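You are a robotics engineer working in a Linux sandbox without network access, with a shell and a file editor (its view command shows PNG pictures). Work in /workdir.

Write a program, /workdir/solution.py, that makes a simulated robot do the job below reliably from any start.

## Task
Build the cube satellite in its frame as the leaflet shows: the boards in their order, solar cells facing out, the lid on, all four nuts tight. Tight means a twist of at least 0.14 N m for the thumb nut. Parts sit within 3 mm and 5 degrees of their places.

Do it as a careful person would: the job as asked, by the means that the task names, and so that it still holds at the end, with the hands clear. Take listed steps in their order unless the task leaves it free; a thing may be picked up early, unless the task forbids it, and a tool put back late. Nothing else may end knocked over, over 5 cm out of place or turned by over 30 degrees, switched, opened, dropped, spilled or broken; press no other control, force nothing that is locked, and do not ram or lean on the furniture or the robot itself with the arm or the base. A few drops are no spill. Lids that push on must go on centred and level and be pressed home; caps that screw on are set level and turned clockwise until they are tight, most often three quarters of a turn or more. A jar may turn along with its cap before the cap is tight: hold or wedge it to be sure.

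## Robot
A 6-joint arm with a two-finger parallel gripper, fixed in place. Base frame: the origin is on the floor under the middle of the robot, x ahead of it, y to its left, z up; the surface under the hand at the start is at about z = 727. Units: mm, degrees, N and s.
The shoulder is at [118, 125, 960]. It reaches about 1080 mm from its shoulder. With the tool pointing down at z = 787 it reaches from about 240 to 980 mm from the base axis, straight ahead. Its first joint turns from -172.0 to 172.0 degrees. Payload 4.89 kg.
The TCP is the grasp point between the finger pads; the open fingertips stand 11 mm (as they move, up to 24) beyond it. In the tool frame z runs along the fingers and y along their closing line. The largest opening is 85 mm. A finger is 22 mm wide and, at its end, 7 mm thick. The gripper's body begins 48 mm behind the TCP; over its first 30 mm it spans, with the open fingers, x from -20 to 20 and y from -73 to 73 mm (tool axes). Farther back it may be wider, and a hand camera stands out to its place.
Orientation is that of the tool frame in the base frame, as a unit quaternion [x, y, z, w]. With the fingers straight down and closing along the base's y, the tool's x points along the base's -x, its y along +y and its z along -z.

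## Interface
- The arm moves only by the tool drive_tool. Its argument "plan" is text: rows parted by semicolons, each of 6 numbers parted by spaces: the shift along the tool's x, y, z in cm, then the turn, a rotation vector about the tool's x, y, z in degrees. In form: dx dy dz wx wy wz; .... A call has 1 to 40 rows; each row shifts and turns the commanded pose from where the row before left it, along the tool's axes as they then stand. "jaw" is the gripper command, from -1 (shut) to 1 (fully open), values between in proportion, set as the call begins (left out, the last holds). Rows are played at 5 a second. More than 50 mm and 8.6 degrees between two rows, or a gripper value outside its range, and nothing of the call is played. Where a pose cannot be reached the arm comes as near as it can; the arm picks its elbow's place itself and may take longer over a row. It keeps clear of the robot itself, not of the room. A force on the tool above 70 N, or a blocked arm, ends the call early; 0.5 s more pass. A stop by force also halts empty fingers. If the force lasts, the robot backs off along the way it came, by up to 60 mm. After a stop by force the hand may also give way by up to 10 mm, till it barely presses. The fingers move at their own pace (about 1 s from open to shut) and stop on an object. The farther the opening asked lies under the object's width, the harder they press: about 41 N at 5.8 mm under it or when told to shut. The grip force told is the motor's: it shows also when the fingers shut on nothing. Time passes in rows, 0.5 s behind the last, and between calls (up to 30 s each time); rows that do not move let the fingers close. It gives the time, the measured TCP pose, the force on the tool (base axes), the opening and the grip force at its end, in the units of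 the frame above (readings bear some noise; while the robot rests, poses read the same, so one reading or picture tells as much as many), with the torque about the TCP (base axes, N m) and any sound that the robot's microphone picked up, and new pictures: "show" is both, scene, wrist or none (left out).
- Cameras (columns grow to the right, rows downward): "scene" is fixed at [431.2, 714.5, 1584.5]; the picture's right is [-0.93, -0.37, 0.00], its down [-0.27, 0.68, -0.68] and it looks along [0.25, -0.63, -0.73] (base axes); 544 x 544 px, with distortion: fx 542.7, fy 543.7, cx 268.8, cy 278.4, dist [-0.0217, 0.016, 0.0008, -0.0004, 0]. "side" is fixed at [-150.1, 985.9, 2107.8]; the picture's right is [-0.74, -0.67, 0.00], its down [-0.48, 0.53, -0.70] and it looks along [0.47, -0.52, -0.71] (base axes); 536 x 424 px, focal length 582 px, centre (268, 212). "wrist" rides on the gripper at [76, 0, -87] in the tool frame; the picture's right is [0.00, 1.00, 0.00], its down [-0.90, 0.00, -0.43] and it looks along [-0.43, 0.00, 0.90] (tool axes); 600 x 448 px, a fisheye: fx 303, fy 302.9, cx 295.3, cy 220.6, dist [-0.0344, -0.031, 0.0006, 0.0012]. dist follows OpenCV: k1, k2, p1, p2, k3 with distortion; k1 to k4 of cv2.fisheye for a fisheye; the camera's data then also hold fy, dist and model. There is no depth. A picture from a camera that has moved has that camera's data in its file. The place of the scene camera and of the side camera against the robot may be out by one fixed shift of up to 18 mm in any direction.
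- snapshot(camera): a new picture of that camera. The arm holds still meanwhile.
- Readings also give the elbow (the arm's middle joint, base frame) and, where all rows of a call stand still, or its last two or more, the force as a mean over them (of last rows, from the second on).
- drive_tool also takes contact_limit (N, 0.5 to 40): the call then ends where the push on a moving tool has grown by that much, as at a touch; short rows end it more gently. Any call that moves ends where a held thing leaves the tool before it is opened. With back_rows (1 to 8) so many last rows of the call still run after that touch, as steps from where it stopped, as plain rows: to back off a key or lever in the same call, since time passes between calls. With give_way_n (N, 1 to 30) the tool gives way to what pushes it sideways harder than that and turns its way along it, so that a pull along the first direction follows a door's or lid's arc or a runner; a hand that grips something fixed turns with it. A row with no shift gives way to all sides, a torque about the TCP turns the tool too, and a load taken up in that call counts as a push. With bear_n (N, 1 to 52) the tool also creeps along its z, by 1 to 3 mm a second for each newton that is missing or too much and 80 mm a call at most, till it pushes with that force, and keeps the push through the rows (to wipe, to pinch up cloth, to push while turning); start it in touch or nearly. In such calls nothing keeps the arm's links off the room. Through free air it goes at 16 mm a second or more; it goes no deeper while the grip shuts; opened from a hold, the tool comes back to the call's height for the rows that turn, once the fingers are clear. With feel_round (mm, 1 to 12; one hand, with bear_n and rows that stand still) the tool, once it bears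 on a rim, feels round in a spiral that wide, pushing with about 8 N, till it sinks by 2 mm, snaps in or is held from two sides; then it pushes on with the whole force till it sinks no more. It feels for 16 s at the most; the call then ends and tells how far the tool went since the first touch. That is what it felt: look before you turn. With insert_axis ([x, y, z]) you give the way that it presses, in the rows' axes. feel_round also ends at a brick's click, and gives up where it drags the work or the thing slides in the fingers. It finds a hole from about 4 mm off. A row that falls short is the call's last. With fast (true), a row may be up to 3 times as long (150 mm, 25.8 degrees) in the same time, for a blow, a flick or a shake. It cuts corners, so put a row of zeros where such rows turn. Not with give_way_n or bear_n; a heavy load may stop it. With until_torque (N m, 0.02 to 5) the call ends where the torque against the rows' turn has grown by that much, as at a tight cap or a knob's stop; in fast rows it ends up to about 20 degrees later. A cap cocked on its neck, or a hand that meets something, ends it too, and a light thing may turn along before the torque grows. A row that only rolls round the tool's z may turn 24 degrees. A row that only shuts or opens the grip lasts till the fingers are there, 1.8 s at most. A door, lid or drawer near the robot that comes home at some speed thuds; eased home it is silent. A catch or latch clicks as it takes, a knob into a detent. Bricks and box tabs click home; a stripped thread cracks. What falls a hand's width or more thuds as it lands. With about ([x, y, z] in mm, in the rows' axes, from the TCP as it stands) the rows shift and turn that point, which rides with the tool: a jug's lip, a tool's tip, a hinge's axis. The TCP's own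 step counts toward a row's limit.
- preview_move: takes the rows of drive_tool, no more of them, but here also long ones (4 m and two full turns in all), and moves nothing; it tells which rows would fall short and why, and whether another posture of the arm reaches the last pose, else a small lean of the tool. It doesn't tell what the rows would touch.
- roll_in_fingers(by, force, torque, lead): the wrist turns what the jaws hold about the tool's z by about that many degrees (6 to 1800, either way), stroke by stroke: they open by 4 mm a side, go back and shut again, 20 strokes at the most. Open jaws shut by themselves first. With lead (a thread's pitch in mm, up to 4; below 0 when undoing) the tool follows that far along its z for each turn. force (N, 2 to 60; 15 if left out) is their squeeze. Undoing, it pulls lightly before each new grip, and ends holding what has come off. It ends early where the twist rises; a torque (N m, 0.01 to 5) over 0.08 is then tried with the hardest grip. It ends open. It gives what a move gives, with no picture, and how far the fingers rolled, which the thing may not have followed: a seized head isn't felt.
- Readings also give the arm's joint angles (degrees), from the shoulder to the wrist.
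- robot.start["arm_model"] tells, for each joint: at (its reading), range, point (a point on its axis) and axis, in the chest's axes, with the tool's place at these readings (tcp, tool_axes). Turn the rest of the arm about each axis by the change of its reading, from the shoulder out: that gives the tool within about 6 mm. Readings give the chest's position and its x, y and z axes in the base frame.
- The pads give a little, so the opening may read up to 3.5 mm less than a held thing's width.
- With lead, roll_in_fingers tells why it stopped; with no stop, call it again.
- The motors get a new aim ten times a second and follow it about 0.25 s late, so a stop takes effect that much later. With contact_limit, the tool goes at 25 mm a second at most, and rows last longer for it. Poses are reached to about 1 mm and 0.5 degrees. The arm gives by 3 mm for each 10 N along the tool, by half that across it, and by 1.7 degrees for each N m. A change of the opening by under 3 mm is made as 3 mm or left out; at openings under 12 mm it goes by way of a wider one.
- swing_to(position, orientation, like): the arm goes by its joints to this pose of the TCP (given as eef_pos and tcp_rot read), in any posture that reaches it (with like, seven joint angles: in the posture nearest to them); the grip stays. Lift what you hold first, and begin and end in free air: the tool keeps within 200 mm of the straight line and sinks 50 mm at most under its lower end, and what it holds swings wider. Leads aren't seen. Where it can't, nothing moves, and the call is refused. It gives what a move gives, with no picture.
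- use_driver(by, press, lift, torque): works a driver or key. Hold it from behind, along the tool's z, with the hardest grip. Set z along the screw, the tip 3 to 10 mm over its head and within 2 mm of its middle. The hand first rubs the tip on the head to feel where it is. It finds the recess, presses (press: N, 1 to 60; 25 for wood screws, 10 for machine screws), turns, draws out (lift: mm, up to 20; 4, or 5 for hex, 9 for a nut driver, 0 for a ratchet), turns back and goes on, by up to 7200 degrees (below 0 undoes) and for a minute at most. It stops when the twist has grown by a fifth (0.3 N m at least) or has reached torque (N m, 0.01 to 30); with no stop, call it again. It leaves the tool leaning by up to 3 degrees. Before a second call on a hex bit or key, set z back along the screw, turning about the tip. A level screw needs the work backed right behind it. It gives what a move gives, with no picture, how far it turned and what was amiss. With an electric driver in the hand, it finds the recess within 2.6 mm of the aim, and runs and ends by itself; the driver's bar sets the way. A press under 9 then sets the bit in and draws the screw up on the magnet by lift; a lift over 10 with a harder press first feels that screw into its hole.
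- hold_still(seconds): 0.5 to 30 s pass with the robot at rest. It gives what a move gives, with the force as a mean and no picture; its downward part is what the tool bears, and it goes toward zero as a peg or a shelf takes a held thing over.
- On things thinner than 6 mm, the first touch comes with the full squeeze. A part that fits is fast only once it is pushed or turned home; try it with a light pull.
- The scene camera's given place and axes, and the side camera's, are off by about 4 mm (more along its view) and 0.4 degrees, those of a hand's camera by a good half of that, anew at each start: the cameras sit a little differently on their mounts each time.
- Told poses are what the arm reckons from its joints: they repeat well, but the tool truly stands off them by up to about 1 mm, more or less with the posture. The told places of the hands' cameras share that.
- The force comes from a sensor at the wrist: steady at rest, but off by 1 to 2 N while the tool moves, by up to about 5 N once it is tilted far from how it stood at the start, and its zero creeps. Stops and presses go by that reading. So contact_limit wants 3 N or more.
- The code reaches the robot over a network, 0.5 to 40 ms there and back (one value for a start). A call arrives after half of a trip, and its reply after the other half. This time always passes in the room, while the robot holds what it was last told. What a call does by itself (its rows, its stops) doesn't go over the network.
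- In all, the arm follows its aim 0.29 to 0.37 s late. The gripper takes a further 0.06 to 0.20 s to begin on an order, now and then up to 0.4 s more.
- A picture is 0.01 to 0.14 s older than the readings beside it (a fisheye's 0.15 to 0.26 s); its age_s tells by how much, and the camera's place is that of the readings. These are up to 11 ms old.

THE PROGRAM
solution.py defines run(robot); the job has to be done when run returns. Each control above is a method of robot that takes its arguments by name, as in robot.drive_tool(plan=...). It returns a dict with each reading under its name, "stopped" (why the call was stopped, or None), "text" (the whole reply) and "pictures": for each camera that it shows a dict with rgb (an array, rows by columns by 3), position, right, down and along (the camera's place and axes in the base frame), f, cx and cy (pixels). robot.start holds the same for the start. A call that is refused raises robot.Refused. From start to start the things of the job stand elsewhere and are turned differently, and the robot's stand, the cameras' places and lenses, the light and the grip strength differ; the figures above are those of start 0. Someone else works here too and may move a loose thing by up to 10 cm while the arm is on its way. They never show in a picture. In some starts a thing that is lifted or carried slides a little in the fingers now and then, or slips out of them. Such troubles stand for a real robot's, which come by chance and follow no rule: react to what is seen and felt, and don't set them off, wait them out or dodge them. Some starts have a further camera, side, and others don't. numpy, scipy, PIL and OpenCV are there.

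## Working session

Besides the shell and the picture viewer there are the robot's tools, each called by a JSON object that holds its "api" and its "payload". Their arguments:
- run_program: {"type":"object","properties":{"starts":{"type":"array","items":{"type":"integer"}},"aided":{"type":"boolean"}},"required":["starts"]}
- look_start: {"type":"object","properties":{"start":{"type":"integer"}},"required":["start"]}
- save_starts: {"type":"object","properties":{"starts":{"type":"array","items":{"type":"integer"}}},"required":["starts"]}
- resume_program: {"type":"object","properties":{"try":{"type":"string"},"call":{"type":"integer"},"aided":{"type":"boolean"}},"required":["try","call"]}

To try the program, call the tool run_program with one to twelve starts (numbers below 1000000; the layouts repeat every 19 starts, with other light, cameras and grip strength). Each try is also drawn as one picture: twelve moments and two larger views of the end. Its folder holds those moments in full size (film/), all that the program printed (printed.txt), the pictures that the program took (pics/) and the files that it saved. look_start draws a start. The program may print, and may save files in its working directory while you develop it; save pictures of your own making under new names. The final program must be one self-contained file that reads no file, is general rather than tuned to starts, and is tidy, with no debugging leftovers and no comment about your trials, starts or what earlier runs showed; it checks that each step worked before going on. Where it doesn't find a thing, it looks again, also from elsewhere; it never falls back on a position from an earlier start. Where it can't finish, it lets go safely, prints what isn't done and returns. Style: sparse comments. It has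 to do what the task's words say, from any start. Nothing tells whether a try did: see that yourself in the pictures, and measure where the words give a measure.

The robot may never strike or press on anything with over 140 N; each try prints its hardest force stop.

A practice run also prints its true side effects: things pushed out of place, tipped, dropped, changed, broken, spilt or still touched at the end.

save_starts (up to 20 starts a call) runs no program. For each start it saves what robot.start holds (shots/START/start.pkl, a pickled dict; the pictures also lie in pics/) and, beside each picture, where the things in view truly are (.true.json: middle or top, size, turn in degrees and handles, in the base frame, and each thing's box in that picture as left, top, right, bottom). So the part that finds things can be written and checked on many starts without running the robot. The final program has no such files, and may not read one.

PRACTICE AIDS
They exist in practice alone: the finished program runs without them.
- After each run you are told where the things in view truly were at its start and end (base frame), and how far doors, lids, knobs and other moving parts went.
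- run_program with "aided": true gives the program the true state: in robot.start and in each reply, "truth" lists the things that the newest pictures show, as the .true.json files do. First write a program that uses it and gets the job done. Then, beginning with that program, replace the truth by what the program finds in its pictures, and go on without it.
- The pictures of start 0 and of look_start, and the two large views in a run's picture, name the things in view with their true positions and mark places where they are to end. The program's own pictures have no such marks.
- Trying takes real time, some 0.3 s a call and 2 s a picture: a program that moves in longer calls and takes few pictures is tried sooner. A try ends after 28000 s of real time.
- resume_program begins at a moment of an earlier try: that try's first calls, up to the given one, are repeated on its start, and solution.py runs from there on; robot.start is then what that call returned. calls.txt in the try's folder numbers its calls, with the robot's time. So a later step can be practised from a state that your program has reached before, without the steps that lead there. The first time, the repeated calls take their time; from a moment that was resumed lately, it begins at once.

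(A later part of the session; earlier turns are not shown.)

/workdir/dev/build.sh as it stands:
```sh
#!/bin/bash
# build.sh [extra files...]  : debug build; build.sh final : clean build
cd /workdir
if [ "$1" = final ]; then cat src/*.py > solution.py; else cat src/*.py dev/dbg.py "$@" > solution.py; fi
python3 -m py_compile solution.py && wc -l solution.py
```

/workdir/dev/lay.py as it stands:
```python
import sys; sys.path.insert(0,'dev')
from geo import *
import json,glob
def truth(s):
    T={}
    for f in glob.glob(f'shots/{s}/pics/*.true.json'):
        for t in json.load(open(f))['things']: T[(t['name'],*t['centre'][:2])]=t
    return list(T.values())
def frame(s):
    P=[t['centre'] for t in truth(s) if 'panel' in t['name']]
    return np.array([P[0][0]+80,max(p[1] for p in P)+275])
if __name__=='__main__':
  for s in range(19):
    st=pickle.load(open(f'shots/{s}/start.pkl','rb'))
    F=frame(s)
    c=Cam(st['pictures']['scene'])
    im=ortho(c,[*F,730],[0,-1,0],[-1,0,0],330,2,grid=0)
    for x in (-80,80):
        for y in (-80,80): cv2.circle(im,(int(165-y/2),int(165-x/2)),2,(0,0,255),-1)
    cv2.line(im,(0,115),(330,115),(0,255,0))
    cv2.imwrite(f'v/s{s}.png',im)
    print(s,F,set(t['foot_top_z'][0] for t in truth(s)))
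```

```bash
cd /workdir; cat dev/drops.py; cat dev/dbg.py; cat dev/ev.py; cat dev/slips.py
cat > dev/mode.py <<'E'
SEED, ROWS = 2, (2, 13)
MODE = lambda rng: [3, 4, 5, 6]
E
dev/build.sh dev/mode.py dev/drops.py
```

```text
# practice only: lets parts go on purpose soon after they are lifted, then lets the real recovery run
_drv = Arm.drive
SAB = dict(rows=None)
def _drive(self, rows, width=None, **o):
    if SAB['rows'] is not None and self.holding:
        n = SAB['rows']
        if n >= len(rows):
            SAB['rows'] -= len(rows)
        else:
            SAB['rows'] = None
            if n: _drv(self, rows[:n], width, **o)
            self.holding = False
            _drv(self, (rows[n:] + [STILL] * 3)[:3], self.width + 14)
            _drv(self, [STILL] * 5, 0, show='both')
            b = BUILDER[0]
            known = [(p @ kd.core).p for kd, p in b.bench.fitted + b.bench.loose() if kd is b.kind]
            T = [t for t in self.reply.get('truth', []) if b.kind.name in t['name'] and all(norm(t['centre'] - p) > 14 for p in known)]
            print('FELL', b.kind.name, [((t['centre'] - b.bench.frame.p).round().tolist(), t['tilt']) for t in T])
            raise Slipped('dropped on purpose')
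    return _drv(self, rows, width, **o)
Arm.drive = _drive
def run(robot):
    b = Builder(robot); arm, bench = b.arm, b.bench
    rng = np.random.default_rng(SEED + int(abs(np.sum(robot.start['pictures']['wrist']['rgb'][::7, ::7].astype(int)))))
    b.attempt(bench.find_frame); b.attempt(bench.survey)
    steps = b.steps()
    drops = MODE(rng)
    for k, step in enumerate(steps[:max(drops) + 1]):
        SAB['rows'] = int(rng.integers(*ROWS)) if k in drops else None
        save_state(b, f'state{k}.pkl'); print('STEP', k, step[0], arm.reply['time'])
        try:
            b.attempt(*step[1:])
        except (Trouble, Failure) as e:
            print('Stopped:', step[0], e); return
    print('All done.')


# ---- debug wrapper (never part of the final program) ----
import pickle, sys, time
np.set_printoptions(suppress=True, precision=2, linewidth=200)
LOG = open('log.txt', 'w', buffering=1)
_print = print
def print(*a):
    _print(*a, file=LOG)
    if not str(a[0]).isupper() or a[0] in ('SLIP', 'FELL', 'TROUBLE'): _print(*a)
def who(depth=2):
    f = sys._getframe(depth); n = []
    while f and f.f_code.co_name != 'run':
        if f.f_code.co_name not in ('_drive', '_look', 'attempt', '<listcomp>', 'go', 'move', '_read'): n.append(f.f_code.co_name)
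        f = f.f_back
    return '>'.join(n[::-1])
_r = Arm.read
def _read(self, reply):
    _r(self, reply)
    if hasattr(self, 'aim'):
        _print(f"{reply['time']:.1f} {who()} p {self.pose.p.round(1)} a {self.angles(self.pose).round(1)} F {self.force.round(1)} M {reply['moment']} w {self.width} g {reply['gripper_force']} {(self.stopped or '')[:90]}", *[k for k in reply if 'reach' in k], file=LOG)
Arm.read = _read
_l = Arm.look; N = [0]
def _look(self):
    v = _l(self); N[0] += 1; w = who(); b = BUILDER[0]
    name = f"{N[0]:03d}_{w.replace('>look_from', '').replace('>look', '').split('>')[-1]}"
    held = b.held and b.arm.holding and (b.held.p, b.held.R)
    pickle.dump(dict(pic=v.picture, p=v.tool.p, R=v.tool.R, width=v.width, truth=self.reply.get('truth'), seat=(self.seat.p, self.seat.R), mat=b.bench.mat, held=held, kind=b.kind and b.kind.name,
                     frame=b.bench.frame and (b.bench.frame.p, b.bench.frame.R), time=self.reply['time']), open(name + '.pkl', 'wb'))
    _print('   PIC', name, file=LOG)
    if held and self.reply.get('truth'):
        c = (v.tool @ b.held)(UP * getattr(b.kind, 'height', 89) / 2)
        T = [t for t in self.reply['truth'] if b.kind.name in t['name']]
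        if T:
            t = min(T, key=lambda t: norm(t['centre'] - c))
            _print('   HELD', b.kind.name, 'true-believed (tool axes)', ((t['centre'] - c) @ v.tool.R).round(1), 'yaw', t['yaw'], round((v.tool @ b.held).yaw, 1), 'tilt', t['tilt'], file=LOG)
    return v
Arm.look = _look
BUILDER = []
_i = Builder.__init__
def _init(self, robot):
    BUILDER[:] = [self]; _i(self, robot)
Builder.__init__ = _init
def save_state(b, name):
    arm = b.arm; robot = arm.robot; arm.robot = None
    def plain(o):
        if isinstance(o, Pose): return ('Pose', o.p, o.R, o in b.bench.fallen)
        if isinstance(o, Part): return ('Part', o.name)
        if isinstance(o, set): return set()
        if isinstance(o, tuple): return [plain(x) for x in o]
        if isinstance(o, Box): return ('Box', plain(o.pose), o.half)
        if isinstance(o, list): return [plain(x) for x in o]
        if isinstance(o, dict): return {k.name: plain(v) for k, v in o.items()}
        return o
    d = dict(bench={k: plain(v) for k, v in vars(b.bench).items() if k != 'arm'}, seat=plain(arm.seat), told=plain(arm.told_seat), model=robot.start['arm_model'])
    arm.robot = robot
    pickle.dump(d, open(name, 'wb'))
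def load_state(robot, name):
    d = pickle.load(open(name, 'rb'))
    kinds = {k.name: k for k in (BATTERY, COMPUTER, RADIO, LID, NUT, PANEL)}
    fallen = set()
    def rich(o):
        if isinstance(o, tuple) and o and isinstance(o[0], str):
            if o[0] == 'Pose':
                p = Pose(o[1], o[2])
                if o[3]: fallen.add(p)
                return p
            if o[0] == 'Part': return kinds[o[1]]
            x = Box.__new__(Box); x.pose, x.half = rich(o[1]), o[2]; return x
        if isinstance(o, list): return [rich(x) for x in o]
        if isinstance(o, dict): return {kinds[k]: rich(v) for k, v in o.items()}
        return o
    robot.start['arm_model'] = d['model']
    if 'wrist' not in robot.start.get('pictures', {}):
        robot.start['pictures'] = robot.snapshot(camera='wrist')['pictures']
    b = Builder(robot)
    for k, v in d['bench'].items(): setattr(b.bench, k, rich(v))
    b.bench.fallen = fallen
    b.arm.seat, b.arm.told_seat = rich(d['seat']), rich(d['told'])
    return b
def truth(b, name, show='both'):
    b.arm.drive([STILL], show=show)
    return [(np.round(t['centre'] - b.bench.frame.p, 1), t['yaw'], t['tilt']) for t in b.arm.reply['truth'] if name in t['name']]
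#!/usr/bin/env python3
"ev.py run_start pattern nth before after : compact log around an event"
import sys,re
L=open(f'/workdir/runs/{sys.argv[1]}/log.txt').read().split('\n'); out=[]; last=None
for l in L:
    if l.startswith('   PIC'): pic=l.split()[1]; continue
    if 'look_round' in l and 'stopped' not in l or 'look>drive' in l or 'look>look' in l or not l: continue
    m=re.match(r'([\d.]+) (\S+) p (.*)',l)
    if m:
        who=m[2].replace('>_drive','').replace('>drive','').replace('fit>','').replace('take>','')
        if re.search('travel|rise|settle',who) and 'stopped' not in l and 'reach' not in l and not (len(sys.argv)>6): continue
        r=re.sub(r' M \[[^]]*\]','',m[3]); r=re.sub(r' +',' ',r).replace('[ ','[').replace(' ]',']')
        r=r.replace('the force on the tool changed by as much as was asked','touch').replace('stopped in row','@'); r=re.sub('; the comm.*','',r)
        l=f'{float(m[1]):.0f} {who} {r[:150]}'
    elif re.match('EXAMINE|STRAYS',l): l=l[:170]+' '+pic
    out.append(l)
idx=[i for i,l in enumerate(out) if re.search(sys.argv[2],l)]
if sys.argv[3]=='all':
    for i in idx: print(out[i])
else:
    i=idx[int(sys.argv[3])]; print('\n'.join(out[max(0,i-int(sys.argv[4])):i+1+int(sys.argv[5])]))
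import glob,re,sys
import numpy as np
for f in sorted(glob.glob('runs/0*/log.txt')):
    if f.split('/')[1][:3] < (sys.argv[1] if len(sys.argv)>1 else '000'): continue
    g=None; kind=None; L=open(f).read().split('\n'); n=0
    for i,l in enumerate(L):
        if l.startswith('FOUND'): kind=' '.join(l.split()[1:3]).split('[')[0]
        m=re.match(r'([\d.]+) (\S+) p \[(.*?)\]',l)
        if not m: continue
        t=float(m[1]); p=np.array(m[3].split(),float)
        if 'pick>grip' in m[2] or 'take>grip' in m[2]: g=(t,p); n+=1
        if 'left the tool' in l and g:
            nxt=next((x for x in L[i:] if x.startswith('FOUND')),'')
            print(f.split('/')[1],n,kind,'dt %.1f'%(t-g[0]),'up %.0f'%(p[2]-g[1][2]),'away %.0f'%np.linalg.norm((p-g[1])[:2]),m[2].split('>')[-2],re.sub(' +',' ',nxt[nxt.find('['):]))
1887 solution.py
```

{"api": "run_program", "payload": {"starts": [6,10,3,13,16,1], "aided": true}}

```text
start 6: the program ran to its end; ended at 1492 s after 870 calls; force stops 0; side effects: none; picture: runs/037_start6/film.png
truly, at the start (base frame, mm): battery board middle [680.0, -124.0, 749.0], turned -100.0 degrees; computer board middle [921.0, 87.0, 747.0], turned 110.0 degrees; radio board middle [731.0, 139.0, 746.0], turned -101.0 degrees; solar panel middle [835.0, -355.0, 776.0], turned -180.0 degrees; solar panel middle [835.0, -401.0, 776.0], turned -180.0 degrees; solar panel middle [835.0, -449.0, 776.0], turned 180.0 degrees; solar panel middle [835.0, -495.0, 776.0], turned -180.0 degrees; antenna lid middle [849.0, -243.0, 735.0], turned 87.0 degrees; thumb nut middle [836.0, 92.0, 738.0], turned -21.0 degrees; thumb nut middle [785.0, -128.0, 738.0], turned -163.0 degrees; thumb nut middle [785.0, 24.0, 738.0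], turned -92.0 degrees; thumb nut middle [900.0, 213.0, 738.0], turned -6.0 degrees
truly, at the end (base frame, mm): battery board middle [916.0, -81.0, 765.0], turned -90.0 degrees; computer board middle [914.0, -80.0, 787.0], turned -90.0 degrees; radio board middle [916.0, -80.0, 810.0], turned -90.0 degrees; solar panel middle [962.0, -81.0, 787.0], turned -90.0 degrees; solar panel middle [916.0, -34.0, 787.0], turned 0.0 degrees; solar panel middle [915.0, -126.0, 787.0], turned -180.0 degrees; solar panel middle [869.0, -80.0, 787.0], turned -90.0 degrees; antenna lid middle [665.0, -121.0, 735.0], turned 90.0 degrees; thumb nut middle [836.0, 92.0, 738.0], turned -21.0 degrees; thumb nut middle [785.0, -128.0, 738.0], turned -163.0 degrees; thumb nut middle [785.0, 24.0, 738.0], turned -92.0 degrees; thumb nut middle [900.0, 213.0, 738.0], turned -6.0 degrees; leaflet middle [1111.0, -156.0, 860.0], turned -91.0 degrees
FELL solar panel [([-33.0, -207.0, 13.0], 84)]
Trouble: dropped on purpose.
FELL solar panel [([-41.0, -195.0, 14.0], 74)]
Trouble: dropped on purpose.
FELL solar panel [([-21.0, -318.0, 18.0], 90)]
Trouble: dropped on purpose.
FELL solar panel [([-82.0, -197.0, 2.0], 90)]
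Trouble: dropped on purpose.
All done.

start 10: the program ran to its end; ended at 1223 s after 672 calls; force stops 0; side effects: none; picture: runs/037_start10/film.png
truly, at the start (base frame, mm): battery board middle [712.0, 202.0, 749.0], turned -97.0 degrees; computer board middle [671.0, 382.0, 747.0], turned -138.0 degrees; radio board middle [849.0, 199.0, 746.0], turned -161.0 degrees; solar panel middle [785.0, -255.0, 776.0], turned 180.0 degrees; solar panel middle [785.0, -301.0, 776.0], turned 180.0 degrees; solar panel middle [785.0, -349.0, 776.0], turned 180.0 degrees; solar panel middle [785.0, -395.0, 776.0], turned 180.0 degrees; antenna lid middle [651.0, -243.0, 735.0], turned -169.0 degrees; thumb nut middle [896.0, 388.0, 738.0], turned 126.0 degrees; thumb nut middle [744.0, 120.0, 738.0], turned 159.0 degrees; thumb nut middle [726.0, 18.0, 738.0], turned 131.0 degrees; thumb nut middle [871.0, -189.0, 738.0], turned 21.0 degrees
truly, at the end (base frame, mm): battery board middle [864.0, 20.0, 765.0], turned -90.0 degrees; computer board middle [865.0, 20.0, 787.0], turned -90.0 degrees; radio board middle [865.0, 20.0, 810.0], turned -90.0 degrees; solar panel middle [911.0, 20.0, 787.0], turned -90.0 degrees; solar panel middle [866.0, 66.0, 787.0], turned 0.0 degrees; solar panel middle [866.0, -27.0, 787.0], turned 180.0 degrees; solar panel middle [818.0, 20.0, 787.0], turned 90.0 degrees; antenna lid middle [651.0, -243.0, 735.0], turned -169.0 degrees; thumb nut middle [896.0, 388.0, 738.0], turned 126.0 degrees; thumb nut middle [744.0, 120.0, 738.0], turned 159.0 degrees; thumb nut middle [726.0, 18.0, 738.0], turned 131.0 degrees; thumb nut middle [857.0, -188.0, 736.0], turned 72.0 degrees; leaflet middle [1046.0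, 114.0, 860.0], turned -82.0 degrees
FELL solar panel [([23.0, -108.0, 11.0], 84)]
Trouble: dropped on purpose.
FELL solar panel [([-55.0, -153.0, 2.0], 90)]
Trouble: dropped on purpose.
FELL solar panel [([-57.0, -372.0, 34.0], 69)]
Trouble: dropped on purpose.
FELL solar panel [([36.0, -211.0, 16.0], 90)]
Trouble: dropped on purpose.
All done.

start 3: the program ran to its end; ended at 4011 s after 2173 calls; force stops 0; side effects: none; picture: runs/037_start3/film.png
truly, at the start (base frame, mm): battery board middle [973.0, 321.0, 749.0], turned -38.0 degrees; computer board middle [843.0, 372.0, 747.0], turned 96.0 degrees; radio board middle [615.0, 247.0, 746.0], turned 130.0 degrees; solar panel middle [785.0, -205.0, 776.0], turned -180.0 degrees; solar panel middle [785.0, -251.0, 776.0], turned -180.0 degrees; solar panel middle [785.0, -299.0, 776.0], turned 180.0 degrees; solar panel middle [785.0, -345.0, 776.0], turned -180.0 degrees; antenna lid middle [664.0, -57.0, 735.0], turned -7.0 degrees; thumb nut middle [713.0, 293.0, 738.0], turned 143.0 degrees; thumb nut middle [894.0, 210.0, 738.0], turned -119.0 degrees; thumb nut middle [706.0, 164.0, 738.0], turned 147.0 degrees; thumb nut middle [787.0, 190.0, 738.0], turned 145.0 degrees
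truly, at the end (base frame, mm): battery board middle [865.0, 70.0, 765.0], turned -90.0 degrees; computer board middle [865.0, 70.0, 787.0], turned -90.0 degrees; radio board middle [865.0, 71.0, 810.0], turned -90.0 degrees; solar panel middle [912.0, 70.0, 787.0], turned 90.0 degrees; solar panel middle [865.0, 117.0, 787.0], turned 0.0 degrees; solar panel middle [865.0, 23.0, 787.0], turned 180.0 degrees; solar panel middle [819.0, 71.0, 787.0], turned -90.0 degrees; antenna lid middle [616.0, -12.0, 735.0], turned 0.0 degrees; thumb nut middle [713.0, 293.0, 738.0], turned 143.0 degrees; thumb nut middle [894.0, 210.0, 738.0], turned -119.0 degrees; thumb nut middle [706.0, 164.0, 738.0], turned 147.0 degrees; thumb nut middle [787.0, 190.0, 738.0], turned 145.0 degrees; leaflet middle [1075.0, -43.0, 860.0], turned -93.0 degrees
Trouble: the battery board isn't gripped right.
FELL solar panel [([52.0, -137.0, 8.0], 96)]
Trouble: dropped on purpose.
FELL solar panel [([-88.0, -236.0, 19.0], 108)]
Trouble: dropped on purpose.
FELL solar panel [([-90.0, -373.0, 34.0], 70)]
Trouble: dropped on purpose.
Trouble: the solar panel can't be taken the right way round.
Trouble: the solar panel can't be taken the right way round.
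Trouble: the solar panel can't be taken the right way round.
Trouble: the solar panel doesn't go in.
Trouble: a part slipped out of the fingers.
FELL solar panel [([-108.0, -237.0, 17.0], 111)]
Trouble: dropped on purpose.
Trouble: a part slipped out of the fingers.
All done.

start 13: the program ran to its end; ended at 1374 s after 780 calls; force stops 0; side effects: none; picture: runs/037_start13/film.png
truly, at the start (base frame, mm): battery board middle [664.0, 95.0, 749.0], turned -92.0 degrees; computer board middle [663.0, 377.0, 747.0], turned -166.0 degrees; radio board middle [943.0, 336.0, 746.0], turned -65.0 degrees; solar panel middle [735.0, -255.0, 776.0], turned -180.0 degrees; solar panel middle [735.0, -301.0, 776.0], turned -180.0 degrees; solar panel middle [735.0, -349.0, 776.0], turned 180.0 degrees; solar panel middle [735.0, -395.0, 776.0], turned -180.0 degrees; antenna lid middle [609.0, -29.0, 735.0], turned 94.0 degrees; thumb nut middle [545.0, 91.0, 738.0], turned 22.0 degrees; thumb nut middle [746.0, -178.0, 738.0], turned 99.0 degrees; thumb nut middle [728.0, -137.0, 738.0], turned 133.0 degrees; thumb nut middle [720.0, 221.0, 738.0], turned -28.0 degrees
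truly, at the end (base frame, mm): battery board middle [816.0, 20.0, 765.0], turned -90.0 degrees; computer board middle [815.0, 20.0, 787.0], turned -90.0 degrees; radio board middle [815.0, 20.0, 810.0], turned -90.0 degrees; solar panel middle [862.0, 21.0, 787.0], turned 90.0 degrees; solar panel middle [815.0, 66.0, 787.0], turned 0.0 degrees; solar panel middle [815.0, -27.0, 787.0], turned 0.0 degrees; solar panel middle [768.0, 20.0, 787.0], turned 90.0 degrees; antenna lid middle [585.0, 220.0, 735.0], turned 150.0 degrees; thumb nut middle [545.0, 91.0, 738.0], turned 22.0 degrees; thumb nut middle [604.0, -240.0, 738.0], turned 99.0 degrees; thumb nut middle [625.0, -160.0, 738.0], turned 133.0 degrees; thumb nut middle [720.0, 221.0, 738.0], turned -28.0 degrees; leaflet middle [1019.0, -76.0, 860.0], turned -91.0 degrees
Trouble: the battery board isn't gripped right.
FELL solar panel [([-184.0, -192.0, 2.0], 90)]
Trouble: dropped on purpose.
FELL solar panel [([-37.0, -104.0, 11.0], 81)]
Trouble: dropped on purpose.
FELL solar panel [([55.0, -339.0, 2.0], 90)]
Trouble: dropped on purpose.
FELL solar panel [([15.0, -155.0, 2.0], 90)]
Trouble: dropped on purpose.
All done.

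start 16: the program ran to its end; ended at 1676 s after 929 calls; force stops 0; side effects: none; picture: runs/037_start16/film.png
truly, at the start (base frame, mm): battery board middle [645.0, 354.0, 749.0], turned -84.0 degrees; computer board middle [744.0, 497.0, 747.0], turned 159.0 degrees; radio board middle [772.0, 255.0, 746.0], turned -124.0 degrees; solar panel middle [735.0, -205.0, 776.0], turned 180.0 degrees; solar panel middle [735.0, -251.0, 776.0], turned 180.0 degrees; solar panel middle [735.0, -299.0, 776.0], turned 180.0 degrees; solar panel middle [735.0, -345.0, 776.0], turned 180.0 degrees; antenna lid middle [616.0, 48.0, 735.0], turned 16.0 degrees; thumb nut middle [923.0, 399.0, 738.0], turned -122.0 degrees; thumb nut middle [790.0, 360.0, 738.0], turned -138.0 degrees; thumb nut middle [723.0, -48.0, 738.0], turned -54.0 degrees; thumb nut middle [651.0, 186.0, 738.0], turned 61.0 degrees
truly, at the end (base frame, mm): battery board middle [815.0, 69.0, 765.0], turned -90.0 degrees; computer board middle [816.0, 69.0, 787.0], turned -90.0 degrees; radio board middle [815.0, 70.0, 810.0], turned -90.0 degrees; solar panel middle [861.0, 69.0, 787.0], turned -90.0 degrees; solar panel middle [816.0, 116.0, 787.0], turned -180.0 degrees; solar panel middle [816.0, 23.0, 787.0], turned 180.0 degrees; solar panel middle [769.0, 69.0, 787.0], turned 90.0 degrees; antenna lid middle [616.0, 48.0, 735.0], turned 16.0 degrees; thumb nut middle [923.0, 399.0, 738.0], turned -122.0 degrees; thumb nut middle [790.0, 360.0, 738.0], turned -138.0 degrees; thumb nut middle [723.0, -48.0, 738.0], turned -54.0 degrees; thumb nut middle [639.0, 199.0, 737.0], turned 62.0 degrees; leaflet middle [1020.0, 138.0, 860.0], turned -96.0 degrees
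FELL solar panel [([72.0, -204.0, 0.0], 90)]
Trouble: dropped on purpose.
FELL solar panel [([-17.0, -151.0, 0.0], 90)]
Trouble: dropped on purpose.
Trouble: a part slipped out of the fingers.
FELL solar panel [([-102.0, -247.0, 20.0], 103)]
Trouble: dropped on purpose.
FELL solar panel [([-84.0, -331.0, 27.0], 90)]
Trouble: dropped on purpose.
All done.

start 1: the program ran to its end; ended at 1569 s after 840 calls; force stops 0; side effects: none; picture: runs/037_start1/film.png
truly, at the start (base frame, mm): battery board middle [851.0, 287.0, 749.0], turned -40.0 degrees; computer board middle [828.0, 100.0, 747.0], turned 102.0 degrees; radio board middle [649.0, -80.0, 746.0], turned 1.0 degrees; solar panel middle [785.0, -305.0, 776.0], turned -180.0 degrees; solar panel middle [785.0, -351.0, 776.0], turned -180.0 degrees; solar panel middle [785.0, -399.0, 776.0], turned 180.0 degrees; solar panel middle [785.0, -445.0, 776.0], turned -180.0 degrees; antenna lid middle [815.0, -195.0, 735.0], turned -119.0 degrees; thumb nut middle [640.0, 132.0, 738.0], turned -72.0 degrees; thumb nut middle [914.0, 127.0, 738.0], turned 22.0 degrees; thumb nut middle [671.0, 195.0, 738.0], turned -134.0 degrees; thumb nut middle [733.0, -72.0, 738.0], turned 47.0 degrees
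truly, at the end (base frame, mm): battery board middle [866.0, -30.0, 765.0], turned -90.0 degrees; computer board middle [866.0, -30.0, 787.0], turned -90.0 degrees; radio board middle [866.0, -30.0, 810.0], turned -90.0 degrees; solar panel middle [912.0, -30.0, 787.0], turned 90.0 degrees; solar panel middle [865.0, 17.0, 787.0], turned 180.0 degrees; solar panel middle [865.0, -77.0, 787.0], turned 180.0 degrees; solar panel middle [818.0, -29.0, 787.0], turned -90.0 degrees; antenna lid middle [615.0, -370.0, 735.0], turned -90.0 degrees; thumb nut middle [640.0, 132.0, 738.0], turned -72.0 degrees; thumb nut middle [914.0, 127.0, 738.0], turned 22.0 degrees; thumb nut middle [671.0, 195.0, 738.0], turned -134.0 degrees; thumb nut middle [733.0, -72.0, 738.0], turned 47.0 degrees; leaflet middle [1076.0, 5.0, 860.0], turned -84.0 degrees
Trouble: a part slipped out of the fingers.
FELL solar panel [([33.0, -186.0, 4.0], 92)]
Trouble: dropped on purpose.
FELL solar panel [([-181.0, -169.0, 1.0], 90)]
Trouble: dropped on purpose.
Trouble: the solar panel doesn't go in.
Trouble: the solar panel jams.
FELL solar panel [([-71.0, -314.0, 28.0], 90)]
Trouble: dropped on purpose.
FELL solar panel [([-80.0, -416.0, 49.0], 3)]
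Trouble: dropped on purpose.
All done.
```

View /workdir/runs/037_start6/film.png

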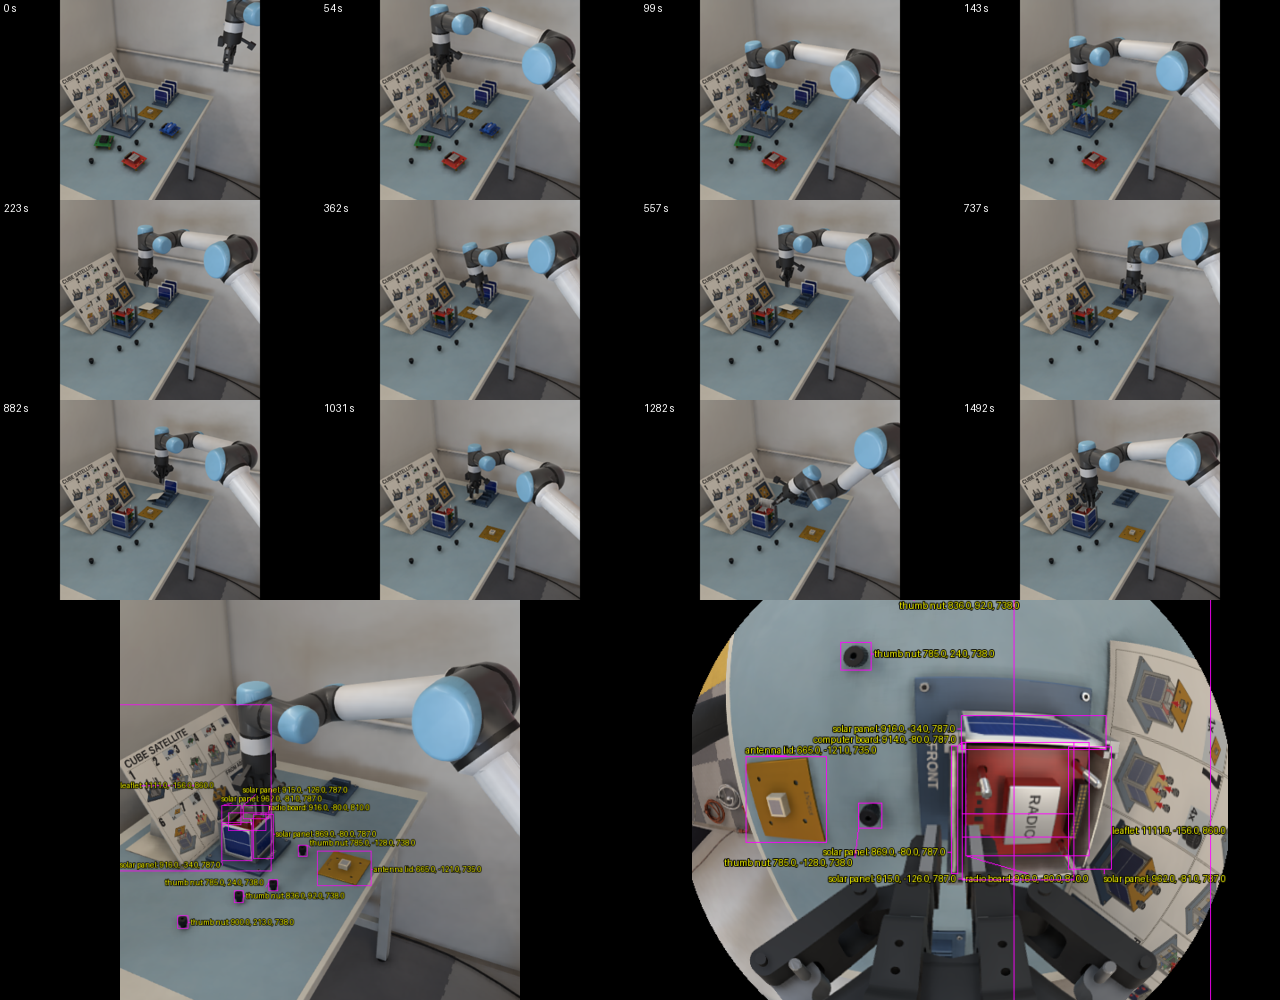

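```bash
cd /workdir; python3 dev/ev.py 037_start3 'FOUND solar|DRAG|GRIP|Trouble|FELL|STEP' all | cut -c1-130 | sed -n 8,140p
```

```text
STEP 2 radio board 249.2
GRIP None [ 0.  0. 50.] 180
STEP 3 back panel 295.5
FOUND solar panel [ -79.9 -275.1   49.5] 90 0
GRIP None [ 0.  0. 88.] 180
FELL solar panel [([52.0, -137.0, 8.0], 96)]
Trouble: dropped on purpose.
FOUND solar panel [  52.1 -135.9    7.9] 173 31
FOUND solar panel [  52.2 -136.     7.7] 174 31
DRAG [[52.0, -136.0, 0.0], [-9.0, -160.0, 0.0]] 7 -5 122 60
FOUND solar panel [   8. -149.    3.] 180 27
DRAG [[8.0, -149.0, 0.0], [-199.0, -208.0, 0.0]] 22 -18 165 60
FOUND solar panel [-197.2 -207.     2.9] 180 9
DRAG [[-197.0, -207.0, 0.0], [-320.0, -212.0, 0.0]] 13 -10 155 60
FOUND solar panel [-319.3 -211.4    2.9] 180 -1
GRIP None [47.  0. 81.] 90
STEP 4 left panel 677.9
FOUND solar panel [ -79.9 -321.1   49.4] 90 0
GRIP None [ 0.  0. 88.] 180
FELL solar panel [([-88.0, -236.0, 19.0], 108)]
Trouble: dropped on purpose.
FOUND solar panel [ -88.4 -235.5   19. ] 162 -14
DRAG [[-88.0, -235.0, 0.0], [-92.0, -180.0, 0.0]] 7 0 97 60
FOUND solar panel [ -88.  -216.     6.1] 176 -12
DRAG [[-88.0, -216.0, 0.0], [-320.0, -212.0, 0.0]] 28 -10 83 60
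FOUND solar panel [ -89.  -197.6    3.2] 180 -12
DRAG [[-89.0, -198.0, 0.0], [-320.0, -212.0, 0.0]] 26 -10 114 60
FOUND solar panel [-319.5 -211.3    3. ] 180 -22
GRIP None [36.  0. 88.] 90
STEP 5 right panel 960.1
FOUND solar panel [ -79.9 -370.7   49.6] 90 0
GRIP None [ 0.  0. 88.] 180
FELL solar panel [([-90.0, -373.0, 34.0], 70)]
Trouble: dropped on purpose.
FOUND solar panel [ -90.3 -372.2   33.7] 20 0
DRAG [[-90.0, -372.0, 0.0], [-148.0, -371.0, 0.0]] 7 0 87 60
FOUND solar panel [-101.  -380.5   34.1] 9 91
DRAG [[-101.0, -380.0, 0.0], [-158.0, -371.0, 0.0]] 7 0 86 60
FOUND solar panel [-110.6 -372.2   33.8] 24 179
DRAG [[-111.0, -372.0, 0.0], [-168.0, -364.0, 0.0]] 7 0 116 60
FOUND solar panel [-130.2 -371.8   28. ] 26 179
DRAG [[-130.0, -372.0, 0.0], [-188.0, -351.0, 0.0]] 7 0 131 60
FOUND solar panel [-131.  -371.7   27.5] 26 -1
DRAG [[-131.0, -372.0, 0.0], [-188.0, -351.0, 0.0]] 7 0 100 0
FOUND solar panel [-131.7 -371.8   27.2] 26 179
DRAG [[-132.0, -372.0, 0.0], [-188.0, -351.0, 0.0]] 7 0 100 0
FOUND solar panel [-132.5 -371.7   27.2] 26 -1
DRAG [[-132.0, -372.0, 0.0], [-188.0, -351.0, 0.0]] 7 0 100 0
FOUND solar panel [-133.  -371.9   27.2] 26 -1
DRAG [[-133.0, -372.0, 0.0], [-188.0, -351.0, 0.0]] 7 0 100 0
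FOUND solar panel [-133.4 -371.7   27.1] 26 179
DRAG [[-133.0, -372.0, 0.0], [-198.0, -344.0, 0.0]] 7 -2 100 0
FOUND solar panel [-134.2 -371.8   27. ] 25 -1
DRAG [[-134.0, -372.0, 0.0], [-198.0, -344.0, 0.0]] 7 -2 100 0
FOUND solar panel [-134.7 -371.6   27. ] 25 -1
DRAG [[-135.0, -372.0, 0.0], [-198.0, -344.0, 0.0]] 7 -2 100 0
FOUND solar panel [-135.  -371.7   26.8] 25 -1
DRAG [[-135.0, -372.0, 0.0], [-198.0, -344.0, 0.0]] 7 -2 100 0
FOUND solar panel [-135.4 -371.8   26.7] 25 -1
DRAG [[-135.0, -372.0, 0.0], [-198.0, -344.0, 0.0]] 7 -2 100 0
FOUND solar panel [-136.1 -371.7   26.6] 25 -1
DRAG [[-136.0, -372.0, 0.0], [-198.0, -344.0, 0.0]] 7 -2 115 0
FOUND solar panel [-136.8 -371.8   26.6] 25 -1
DRAG [[-137.0, -372.0, 0.0], [-198.0, -344.0, 0.0]] 7 -2 115 0
FOUND solar panel [-137.2 -371.7   26.3] 25 -1
DRAG [[-137.0, -372.0, 0.0], [-198.0, -344.0, 0.0]] 7 -2 145 0
Trouble: the solar panel can't be taken the right way round.
FOUND solar panel [-138.1 -371.5   26.5] 25 -1
DRAG [[-138.0, -371.0, 0.0], [-198.0, -344.0, 0.0]] 7 -2 145 0
FOUND solar panel [-138.3 -371.7   26.2] 25 179
DRAG [[-138.0, -372.0, 0.0], [-198.0, -344.0, 0.0]] 7 -2 145 0
FOUND solar panel [-138.8 -371.7   26.2] 24 -1
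DRAG [[-139.0, -372.0, 0.0], [-198.0, -344.0, 0.0]] 7 -2 145 0
FOUND solar panel [-139.4 -371.7   26.2] 24 -1
DRAG [[-139.0, -372.0, 0.0], [-198.0, -344.0, 0.0]] 7 -2 145 0
FOUND solar panel [-139.7 -371.7   26. ] 24 -1
DRAG [[-140.0, -372.0, 0.0], [-198.0, -344.0, 0.0]] 7 -2 145 0
FOUND solar panel [-140.1 -371.7   26. ] 24 -1
DRAG [[-140.0, -372.0, 0.0], [-198.0, -344.0, 0.0]] 7 -2 145 0
FOUND solar panel [-140.5 -371.6   26. ] 24 -1
DRAG [[-140.0, -372.0, 0.0], [-198.0, -344.0, 0.0]] 7 -2 145 0
FOUND solar panel [-140.9 -371.7   25.9] 24 179
DRAG [[-141.0, -372.0, 0.0], [-198.0, -344.0, 0.0]] 7 -2 145 0
FOUND solar panel [-141.5 -371.5   25.9] 24 179
DRAG [[-141.0, -372.0, 0.0], [-198.0, -344.0, 0.0]] 7 -2 145 0
FOUND solar panel [-142.  -371.6   25.8] 24 -1
DRAG [[-142.0, -372.0, 0.0], [-198.0, -344.0, 0.0]] 7 -2 145 0
FOUND solar panel [-142.4 -371.5   25.6] 24 179
DRAG [[-142.0, -372.0, 0.0], [-198.0, -344.0, 0.0]] 7 -2 85 0
FOUND solar panel [-142.9 -371.5   25.8] 24 -1
DRAG [[-143.0, -371.0, 0.0], [-198.0, -344.0, 0.0]] 7 -2 85 0
FOUND solar panel [-143.4 -371.6   25.5] 24 -1
DRAG [[-143.0, -372.0, 0.0], [-208.0, -341.0, 0.0]] 7 -4 85 0
FOUND solar panel [-144.  -371.3   25.5] 24 179
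DRAG [[-144.0, -371.0, 0.0], [-208.0, -341.0, 0.0]] 7 -4 100 0
FOUND solar panel [-144.3 -371.4   25.4] 24 179
DRAG [[-144.0, -371.0, 0.0], [-208.0, -341.0, 0.0]] 7 -4 100 0
FOUND solar panel [-144.8 -371.5   25.3] 24 -1
DRAG [[-145.0, -371.0, 0.0], [-208.0, -341.0, 0.0]] 7 -4 100 0
Trouble: the solar panel can't be taken the right way round.
FOUND solar panel [-145.5 -371.3   25.3] 24 -1
DRAG [[-145.0, -371.0, 0.0], [-208.0, -341.0, 0.0]] 7 -4 100 0
FOUND solar panel [-145.8 -371.4   25.2] 24 -1
DRAG [[-146.0, -371.0, 0.0], [-208.0, -341.0, 0.0]] 7 -4 100 0
FOUND solar panel [-146.4 -371.4   25.2] 23 179
DRAG [[-146.0, -371.0, 0.0], [-208.0, -341.0, 0.0]] 7 -4 145 60
FOUND solar panel [-147.  -371.3   25.2] 24 -1
DRAG [[-147.0, -371.0, 0.0], [-208.0, -341.0, 0.0]] 7 -4 145 60
FOUND solar panel [-147.3 -371.3   24.9] 23 -1
DRAG [[-147.0, -371.0, 0.0], [-208.0, -341.0, 0.0]] 7 -4 145 60
FOUND solar panel [-147.8 -371.2   25. ] 23 179
DRAG [[-148.0, -371.0, 0.0], [-208.0, -341.0, 0.0]] 7 -4 145 60
FOUND solar panel [-148.2 -371.    24.8] 23 179
DRAG [[-148.0, -371.0, 0.0], [-208.0, -341.0, 0.0]] 7 -4 145 60
FOUND solar panel [-148.6 -371.1   24.7] 23 179
DRAG [[-149.0, -371.0, 0.0], [-208.0, -341.0, 0.0]] 7 -4 145 60
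FOUND solar panel [-148.9 -371.1   24.8] 23 -2
DRAG [[-149.0, -371.0, 0.0], [-208.0, -341.0, 0.0]] 7 -4 145 60
FOUND solar panel [-149.7 -370.8   24.5] 23 -2
DRAG [[-150.0, -371.0, 0.0], [-208.0, -341.0, 0.0]] 7 -4 145 60
FOUND solar panel [-150.2 -370.5   24.6] 23 -2
DRAG [[-150.0, -371.0, 0.0], [-208.0, -341.0, 0.0]] 7 -4 145 60
FOUND solar panel [-150.7 -370.2   24.7] 23 178
DRAG [[-151.0, -370.0, 0.0], [-208.0, -341.0, 0.0]] 7 -4 145 0
FOUND solar panel [-151.1 -370.2   24.4] 23 -3
DRAG [[-151.0, -370.0, 0.0], [-208.0, -341.0, 0.0]] 7 -4 145 0
FOUND solar panel [-151.8 -369.8   24.5] 23 177
DRAG [[-152.0, -370.0, 0.0], [-208.0, -341.0, 0.0]] 7 -4 145 0
FOUND solar panel [-152.2 -369.6   24.3] 23 177
DRAG [[-152.0, -370.0, 0.0], [-208.0, -341.0, 0.0]] 7 -4 130 60
FOUND solar panel [-152.8 -369.4   24.1] 23 -4
DRAG [[-153.0, -369.0, 0.0], [-208.0, -341.0, 0.0]] 7 -4 130 60
Trouble: the solar panel can't be taken the right way round.
```

```bash
cd /workdir; python3 dev/ev.py 037_start3 'DRAG' 12 1 12 | cut -c1-170; echo; python3 dev/ev.py 037_start3 'DRAG' 9 1 10 | cut -c1-170; echo;  python3 dev/ev.py 037_start3 'FOUND solar|DRAG|GRIP|Trouble|FELL|STEP|ENTER|PUSH' all | cut -c1-130 | sed -n 141,200p; cat dev/load.py
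```

```text
FOUND solar panel [-132.5 -371.7   27.2] 26 -1
DRAG [[-132.0, -372.0, 0.0], [-188.0, -351.0, 0.0]] 7 0 100 0
1332 drag>lower [732.6 -301.3 783.6] a [0. -0. -79.4] F [0.4 -0.1 -0.4] w 0.0 g 26.4 @ 11: touch
1334 drag [707.2 -296.3 774.7] a [0. -0.2 -79.4] F [0.9 -0.2 -1.1] w 0.0 g 26.4 
1336 drag [706.8 -296.1 814.3] a [0. -0. -79.4] F [1.1 -0.5 -2.6] w 0.0 g 26.8 
EXAMINE solar panel 0.66 [-134. -372.   28.] 26 127_examine_round
FOUND solar panel [-133.  -371.9   27.2] 26 -1
DRAG [[-133.0, -372.0, 0.0], [-188.0, -351.0, 0.0]] 7 0 100 0
1373 drag>lower [731.7 -301.2 783.2] a [0. -0. -79.7] F [-0.1 -0.8 -0.1] w 0.0 g 26.4 @ 12: touch
1374 drag [707.2 -296.7 775.1] a [0.1 -0.1 -79.7] F [0.4 -0.7 -1.] w 0.0 g 26.8 
1376 drag [706.8 -296.6 815.1] a [0. -0. -79.7] F [0.1 -0.3 -1.9] w 0.0 g 27.0 
EXAMINE solar panel 0.67 [-134. -372.   28.] 25 131_examine_round
FOUND solar panel [-133.4 -371.7   27.1] 26 179
DRAG [[-133.0, -372.0, 0.0], [-198.0, -344.0, 0.0]] 7 -2 100 0

FOUND solar panel [-130.2 -371.8   28. ] 26 179
DRAG [[-130.0, -372.0, 0.0], [-188.0, -351.0, 0.0]] 7 0 131 60
1210 drag>lower [734.3 -301.6 779.1] a [0. 0.1 -49.3] F [0.6 -0.8 -0.5] w 60.0 g 0.6 @ 11: touch
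1211 drag [707.7 -296.6 769.3] a [0.1 -0. -49.8] F [1.1 -0.2 0.4] w 60.0 g 0.2 
1213 drag [707. -296.2 809.1] a [0.2 0.1 -49.8] F [0.4 -1.3 -1.9] w 60.0 g 0.0 
EXAMINE solar panel 0.67 [-131. -372.   28.] 26 115_examine_round
FOUND solar panel [-131.  -371.7   27.5] 26 -1
DRAG [[-131.0, -372.0, 0.0], [-188.0, -351.0, 0.0]] 7 0 100 0
1253 drag>lower [734.6 -301.6 784.2] a [-0.1 0.1 -79.6] F [-0.2 -0.5 -0.2] w 0.0 g 18.1 @ 11: touch
1255 drag [706.4 -296.4 774.5] a [0.1 0.1 -79.4] F [1. -0.8 -1.8] w 0.0 g 17.9 
1256 drag [706.3 -296.4 815.4] a [-0.1 0.1 -79.4] F [0.3 -0.6 -1.3] w 0.0 g 17.3 
EXAMINE solar panel 0.67 [-132. -372.   28.] 25 119_examine_round

FOUND solar panel [-150.7 -370.2   24.7] 23 178
DRAG [[-151.0, -370.0, 0.0], [-208.0, -341.0, 0.0]] 7 -4 145 0
FOUND solar panel [-151.1 -370.2   24.4] 23 -3
DRAG [[-151.0, -370.0, 0.0], [-208.0, -341.0, 0.0]] 7 -4 145 0
FOUND solar panel [-151.8 -369.8   24.5] 23 177
DRAG [[-152.0, -370.0, 0.0], [-208.0, -341.0, 0.0]] 7 -4 145 0
FOUND solar panel [-152.2 -369.6   24.3] 23 177
DRAG [[-152.0, -370.0, 0.0], [-208.0, -341.0, 0.0]] 7 -4 130 60
FOUND solar panel [-152.8 -369.4   24.1] 23 -4
DRAG [[-153.0, -369.0, 0.0], [-208.0, -341.0, 0.0]] 7 -4 130 60
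Trouble: the solar panel can't be taken the right way round.
FOUND solar panel [-153.5 -369.1   24. ] 22 -4
DRAG [[-153.0, -369.0, 0.0], [-218.0, -341.0, 0.0]] 7 -8 130 60
FOUND solar panel [-158.7 -365.5    5.4] 3 -12
DRAG [[-159.0, -366.0, 0.0], [-319.0, -332.0, 0.0]] 17 -30 175 60
FOUND solar panel [-181.5 -354.8    2.1] 0 -12
DRAG [[-182.0, -355.0, 0.0], [-319.0, -332.0, 0.0]] 15 -30 144 60
FOUND solar panel [-318.3 -331.7    2.2] 0 138
GRIP None [-36.   0.  88.] 90
ENTER solar panel [ 2.1  0.  88.4] -1.3 -1.6
ENTER solar panel [ 0.3  2.7 88.4] 0.1 -1.6
ENTER solar panel [-0.5 -2.9 88.9] 0.2 -1.1
Trouble: the solar panel doesn't go in.
Trouble: a part slipped out of the fingers.
FOUND solar panel [-148.9 -191.     2.2] 0 4
DRAG [[-149.0, -191.0, 0.0], [-320.0, -212.0, 0.0]] 18 -30 158 60
FOUND solar panel [-319.  -212.1    2.2] 0 154
GRIP None [-26.   0.  88.] 90
ENTER solar panel [ 0.6  0.1 84.3] 0.1 -5.7
PUSH [-6.2  1.8 -1.3]
STEP 6 front panel 3599.1
FOUND solar panel [ -79.8 -418.4   49.5] 90 0
GRIP None [ 0.  0. 78.] 180
FELL solar panel [([-108.0, -237.0, 17.0], 111)]
Trouble: dropped on purpose.
FOUND solar panel [-107.7 -235.8   17.9] 159 8
DRAG [[-108.0, -236.0, 0.0], [-112.0, -181.0, 0.0]] 7 0 96 60
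FOUND solar panel [-108.7 -223.4    8.5] 172 7
DRAG [[-109.0, -223.0, 0.0], [-129.0, -171.0, 0.0]] 7 -1 97 60
FOUND solar panel [-127.4 -187.6    2.9] 180 6
DRAG [[-127.0, -188.0, 0.0], [-320.0, -212.0, 0.0]] 20 -10 159 60
FOUND solar panel [-319.7 -210.8    2.7] 180 -4
GRIP None [47.  0. 81.] 90
Trouble: a part slipped out of the fingers.
FOUND solar panel [-154.  -206.3    3.1] 180 54
DRAG [[-154.0, -206.0, 0.0], [-320.0, -212.0, 0.0]] 18 30 157 60
FOUND solar panel [-318.4 -212.3    2.9] 180 -96
GRIP None [-17.   0.  90.] 90
ENTER solar panel [ 0.3 -0.1 83.4] -0.2 -6.6
PUSH [-4.   4.1  0.1]
import sys,pickle,os,glob
_src=''.join(open(f).read() for f in sorted(glob.glob('/workdir/src/*.py')))
exec(compile(_src,'SRC','exec'))
np.set_printoptions(suppress=True, precision=2, linewidth=200)
NOM=Pose([76,0,-87],Rotation.from_matrix([[0,-0.9027,-0.4303],[1,0,0],[0,-0.4303,0.9027]]).as_matrix())
def ld(f,seat=None):
    d=pickle.load(open(f if f.endswith('.pkl') else f+'.pkl','rb'))
    if 'o' in d: d.update(p=d['o']['eef_pos'],width=d['o']['grip_width'])
    if 'seat' in d: v=View(d['pic'],Pose(d['p'],d['R']),seat or Pose(*d['seat']),d['width'])
    else: v=View(d['pic'],Pose(d['p'],axes_of(d['pic'])@NOM.R.T),seat or NOM,d['width'])
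    v.truth=d.get('truth'); v.mat=d.get('mat'); v.name=f.split('/')[-1].replace('.pkl',''); v.d=d
    return v
def bgr(im): return np.clip(im,0,255).astype(np.uint8)[:,:,::-1].copy() if im.ndim==3 else cv2.cvtColor(np.clip(im,0,255).astype(np.uint8),cv2.COLOR_GRAY2BGR)
def sheet(ims,cols,out='/workdir/v/a.png',names=None,scale=1):
    ims=[cv2.resize(i,None,fx=scale,fy=scale,interpolation=cv2.INTER_AREA if scale<1 else cv2.INTER_CUBIC) if scale!=1 else i.copy() for i in ims]
    for i,n in zip(ims,names or []): cv2.putText(i,str(n),(3,12),0,0.42,(0,0,255),1)
    h=max(i.shape[0] for i in ims); w=max(i.shape[1] for i in ims)
    ims=[cv2.copyMakeBorder(i,0,h-i.shape[0]+2,0,w-i.shape[1]+2,0) for i in ims]
    while len(ims)%cols: ims.append(np.zeros_like(ims[0]))
    cv2.imwrite(out,np.vstack([np.hstack(ims[i:i+cols]) for i in range(0,len(ims),cols)]))
import lay as _lay
def frame_of(s): return _lay.frame(s%19)
def things(s): return _lay.truth(s%19)
CAL=pickle.load(open('/workdir/dev/cal.pkl','rb'))
def ldc(s,n): return ld(f'/workdir/ds/{s}/{n}',Pose(*CAL[s][2]))
def fpose(s): return level(CAL[s][0],CAL[s][1])
def gridded(v,pose,half,step,g=10):
    im=bgr(v.plan(pose,half,step)); ov=im.copy(); n=round(half/step)
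    for t in range(-int(half//g)*g,int(half)+1,g):
        k=round(t/step)+n; c=(0,0,255) if t==0 else (0,200,0)
        cv2.line(ov,(k,0),(k,2*n),c); cv2.line(ov,(0,k),(2*n,k),c)
    return cv2.addWeighted(im,.7,ov,.3,0)
```

```bash
cd /workdir; ls -t dev | head -12; cat dev/x3.py | head -40; grep -n "^[0-9]* *12[0-9][0-9]\." runs/037_start3/calls.txt | head -3; sed -n 1,3p runs/037_start3/calls.txt | cut -c1-200; awk '{print $1,$2,$3,$4}' runs/037_start3/calls.txt | sed -n '700,730p' | cut -c1-80
```

```text
mode.py
t15.py
slips.py
src_old3
ev.py
ed.py
p2.py
p1.py
lg.sh
drops.py
w2.py
w1.py
def run(robot):
    b = load_state(robot, '/workdir/dev/state20.pkl'); arm, bench = b.arm, b.bench
    def panel():
        t = min(truth(b, 'panel'), key=lambda t: t[0][0]); print('panel', t, 'F', arm.force, 'w', arm.width, arm.reply['joint angles'], arm.posture(arm.pose))
        return level(t[0] + bench.frame.p, t[1] + 270).at_height(bench.table + 1.5)
    P = panel()
    z = turn(UP * 55)[:, 0]; x = turn(UP * 145)[:, 0]
    hand = Pose(P([-30.5, 15, 0]), np.array([x, UP, z]).T) @ Pose(-UP * tip_length(3))
    before = hand.nudged([0, 0, -45, 0, 0, 0])
    arm.move(before.raised(150), width=24); panel()
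    arm.move(before); panel(); arm.look()
    print(arm.lower(hand, 4)); panel()
    arm.grip(0); panel()
    arm.move(arm.aim.raised(30)); panel(); arm.look()
    held = hand.inverse() @ P @ Pose([44.5, 0, 0], np.array([[0, 1, 0], [0, 0, -1], [-1, 0, 0]], float).T)
    b.held, b.kind = held, PANEL
    arm.move(arm.aim.raised(90).shifted([60, 0, 0])); panel()
    up = level(bench.frame([-230, -240, 40]), 0)
    for yaw in (0, 180): print(arm.angles(level(up.p, yaw) @ held.inverse()), arm.posture(level(up.p, yaw) @ held.inverse()))
    g = min([level(up.p, yaw) @ held.inverse() for yaw in (0, 180)], key=lambda h: abs(arm.angles(h)[2] - arm.angles(arm.aim)[2]))
    arm.move(g); panel(); arm.look()
677:677 1200.2 s drive_tool
678:678 1201.0 s drive_tool
679:679 1201.9 s drive_tool
1 3.9 s drive_tool
2 5.0 s drive_tool
3 7.2 s drive_tool
700 1235.1 s drive_tool
701 1236.2 s drive_tool
702 1242.3 s preview_move
703 1246.1 s drive_tool
704 1247.0 s drive_tool
705 1249.3 s drive_tool
706 1250.2 s drive_tool
707 1252.9 s drive_tool
708 1254.7 s drive_tool
709 1256.4 s drive_tool
710 1257.8 s drive_tool
711 1259.5 s drive_tool
712 1261.8 s drive_tool
713 1262.9 s drive_tool
714 1264.9 s drive_tool
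715 1266.9 s drive_tool
716 1268.0 s drive_tool
717 1270.4 s drive_tool
718 1271.5 s drive_tool
719 1273.7 s drive_tool
720 1275.3 s drive_tool
721 1276.4 s drive_tool
722 1282.5 s preview_move
723 1286.8 s drive_tool
724 1288.9 s drive_tool
725 1289.8 s drive_tool
726 1292.5 s drive_tool
727 1294.3 s drive_tool
728 1296.0 s drive_tool
729 1297.4 s drive_tool
730 1299.1 s drive_tool
```

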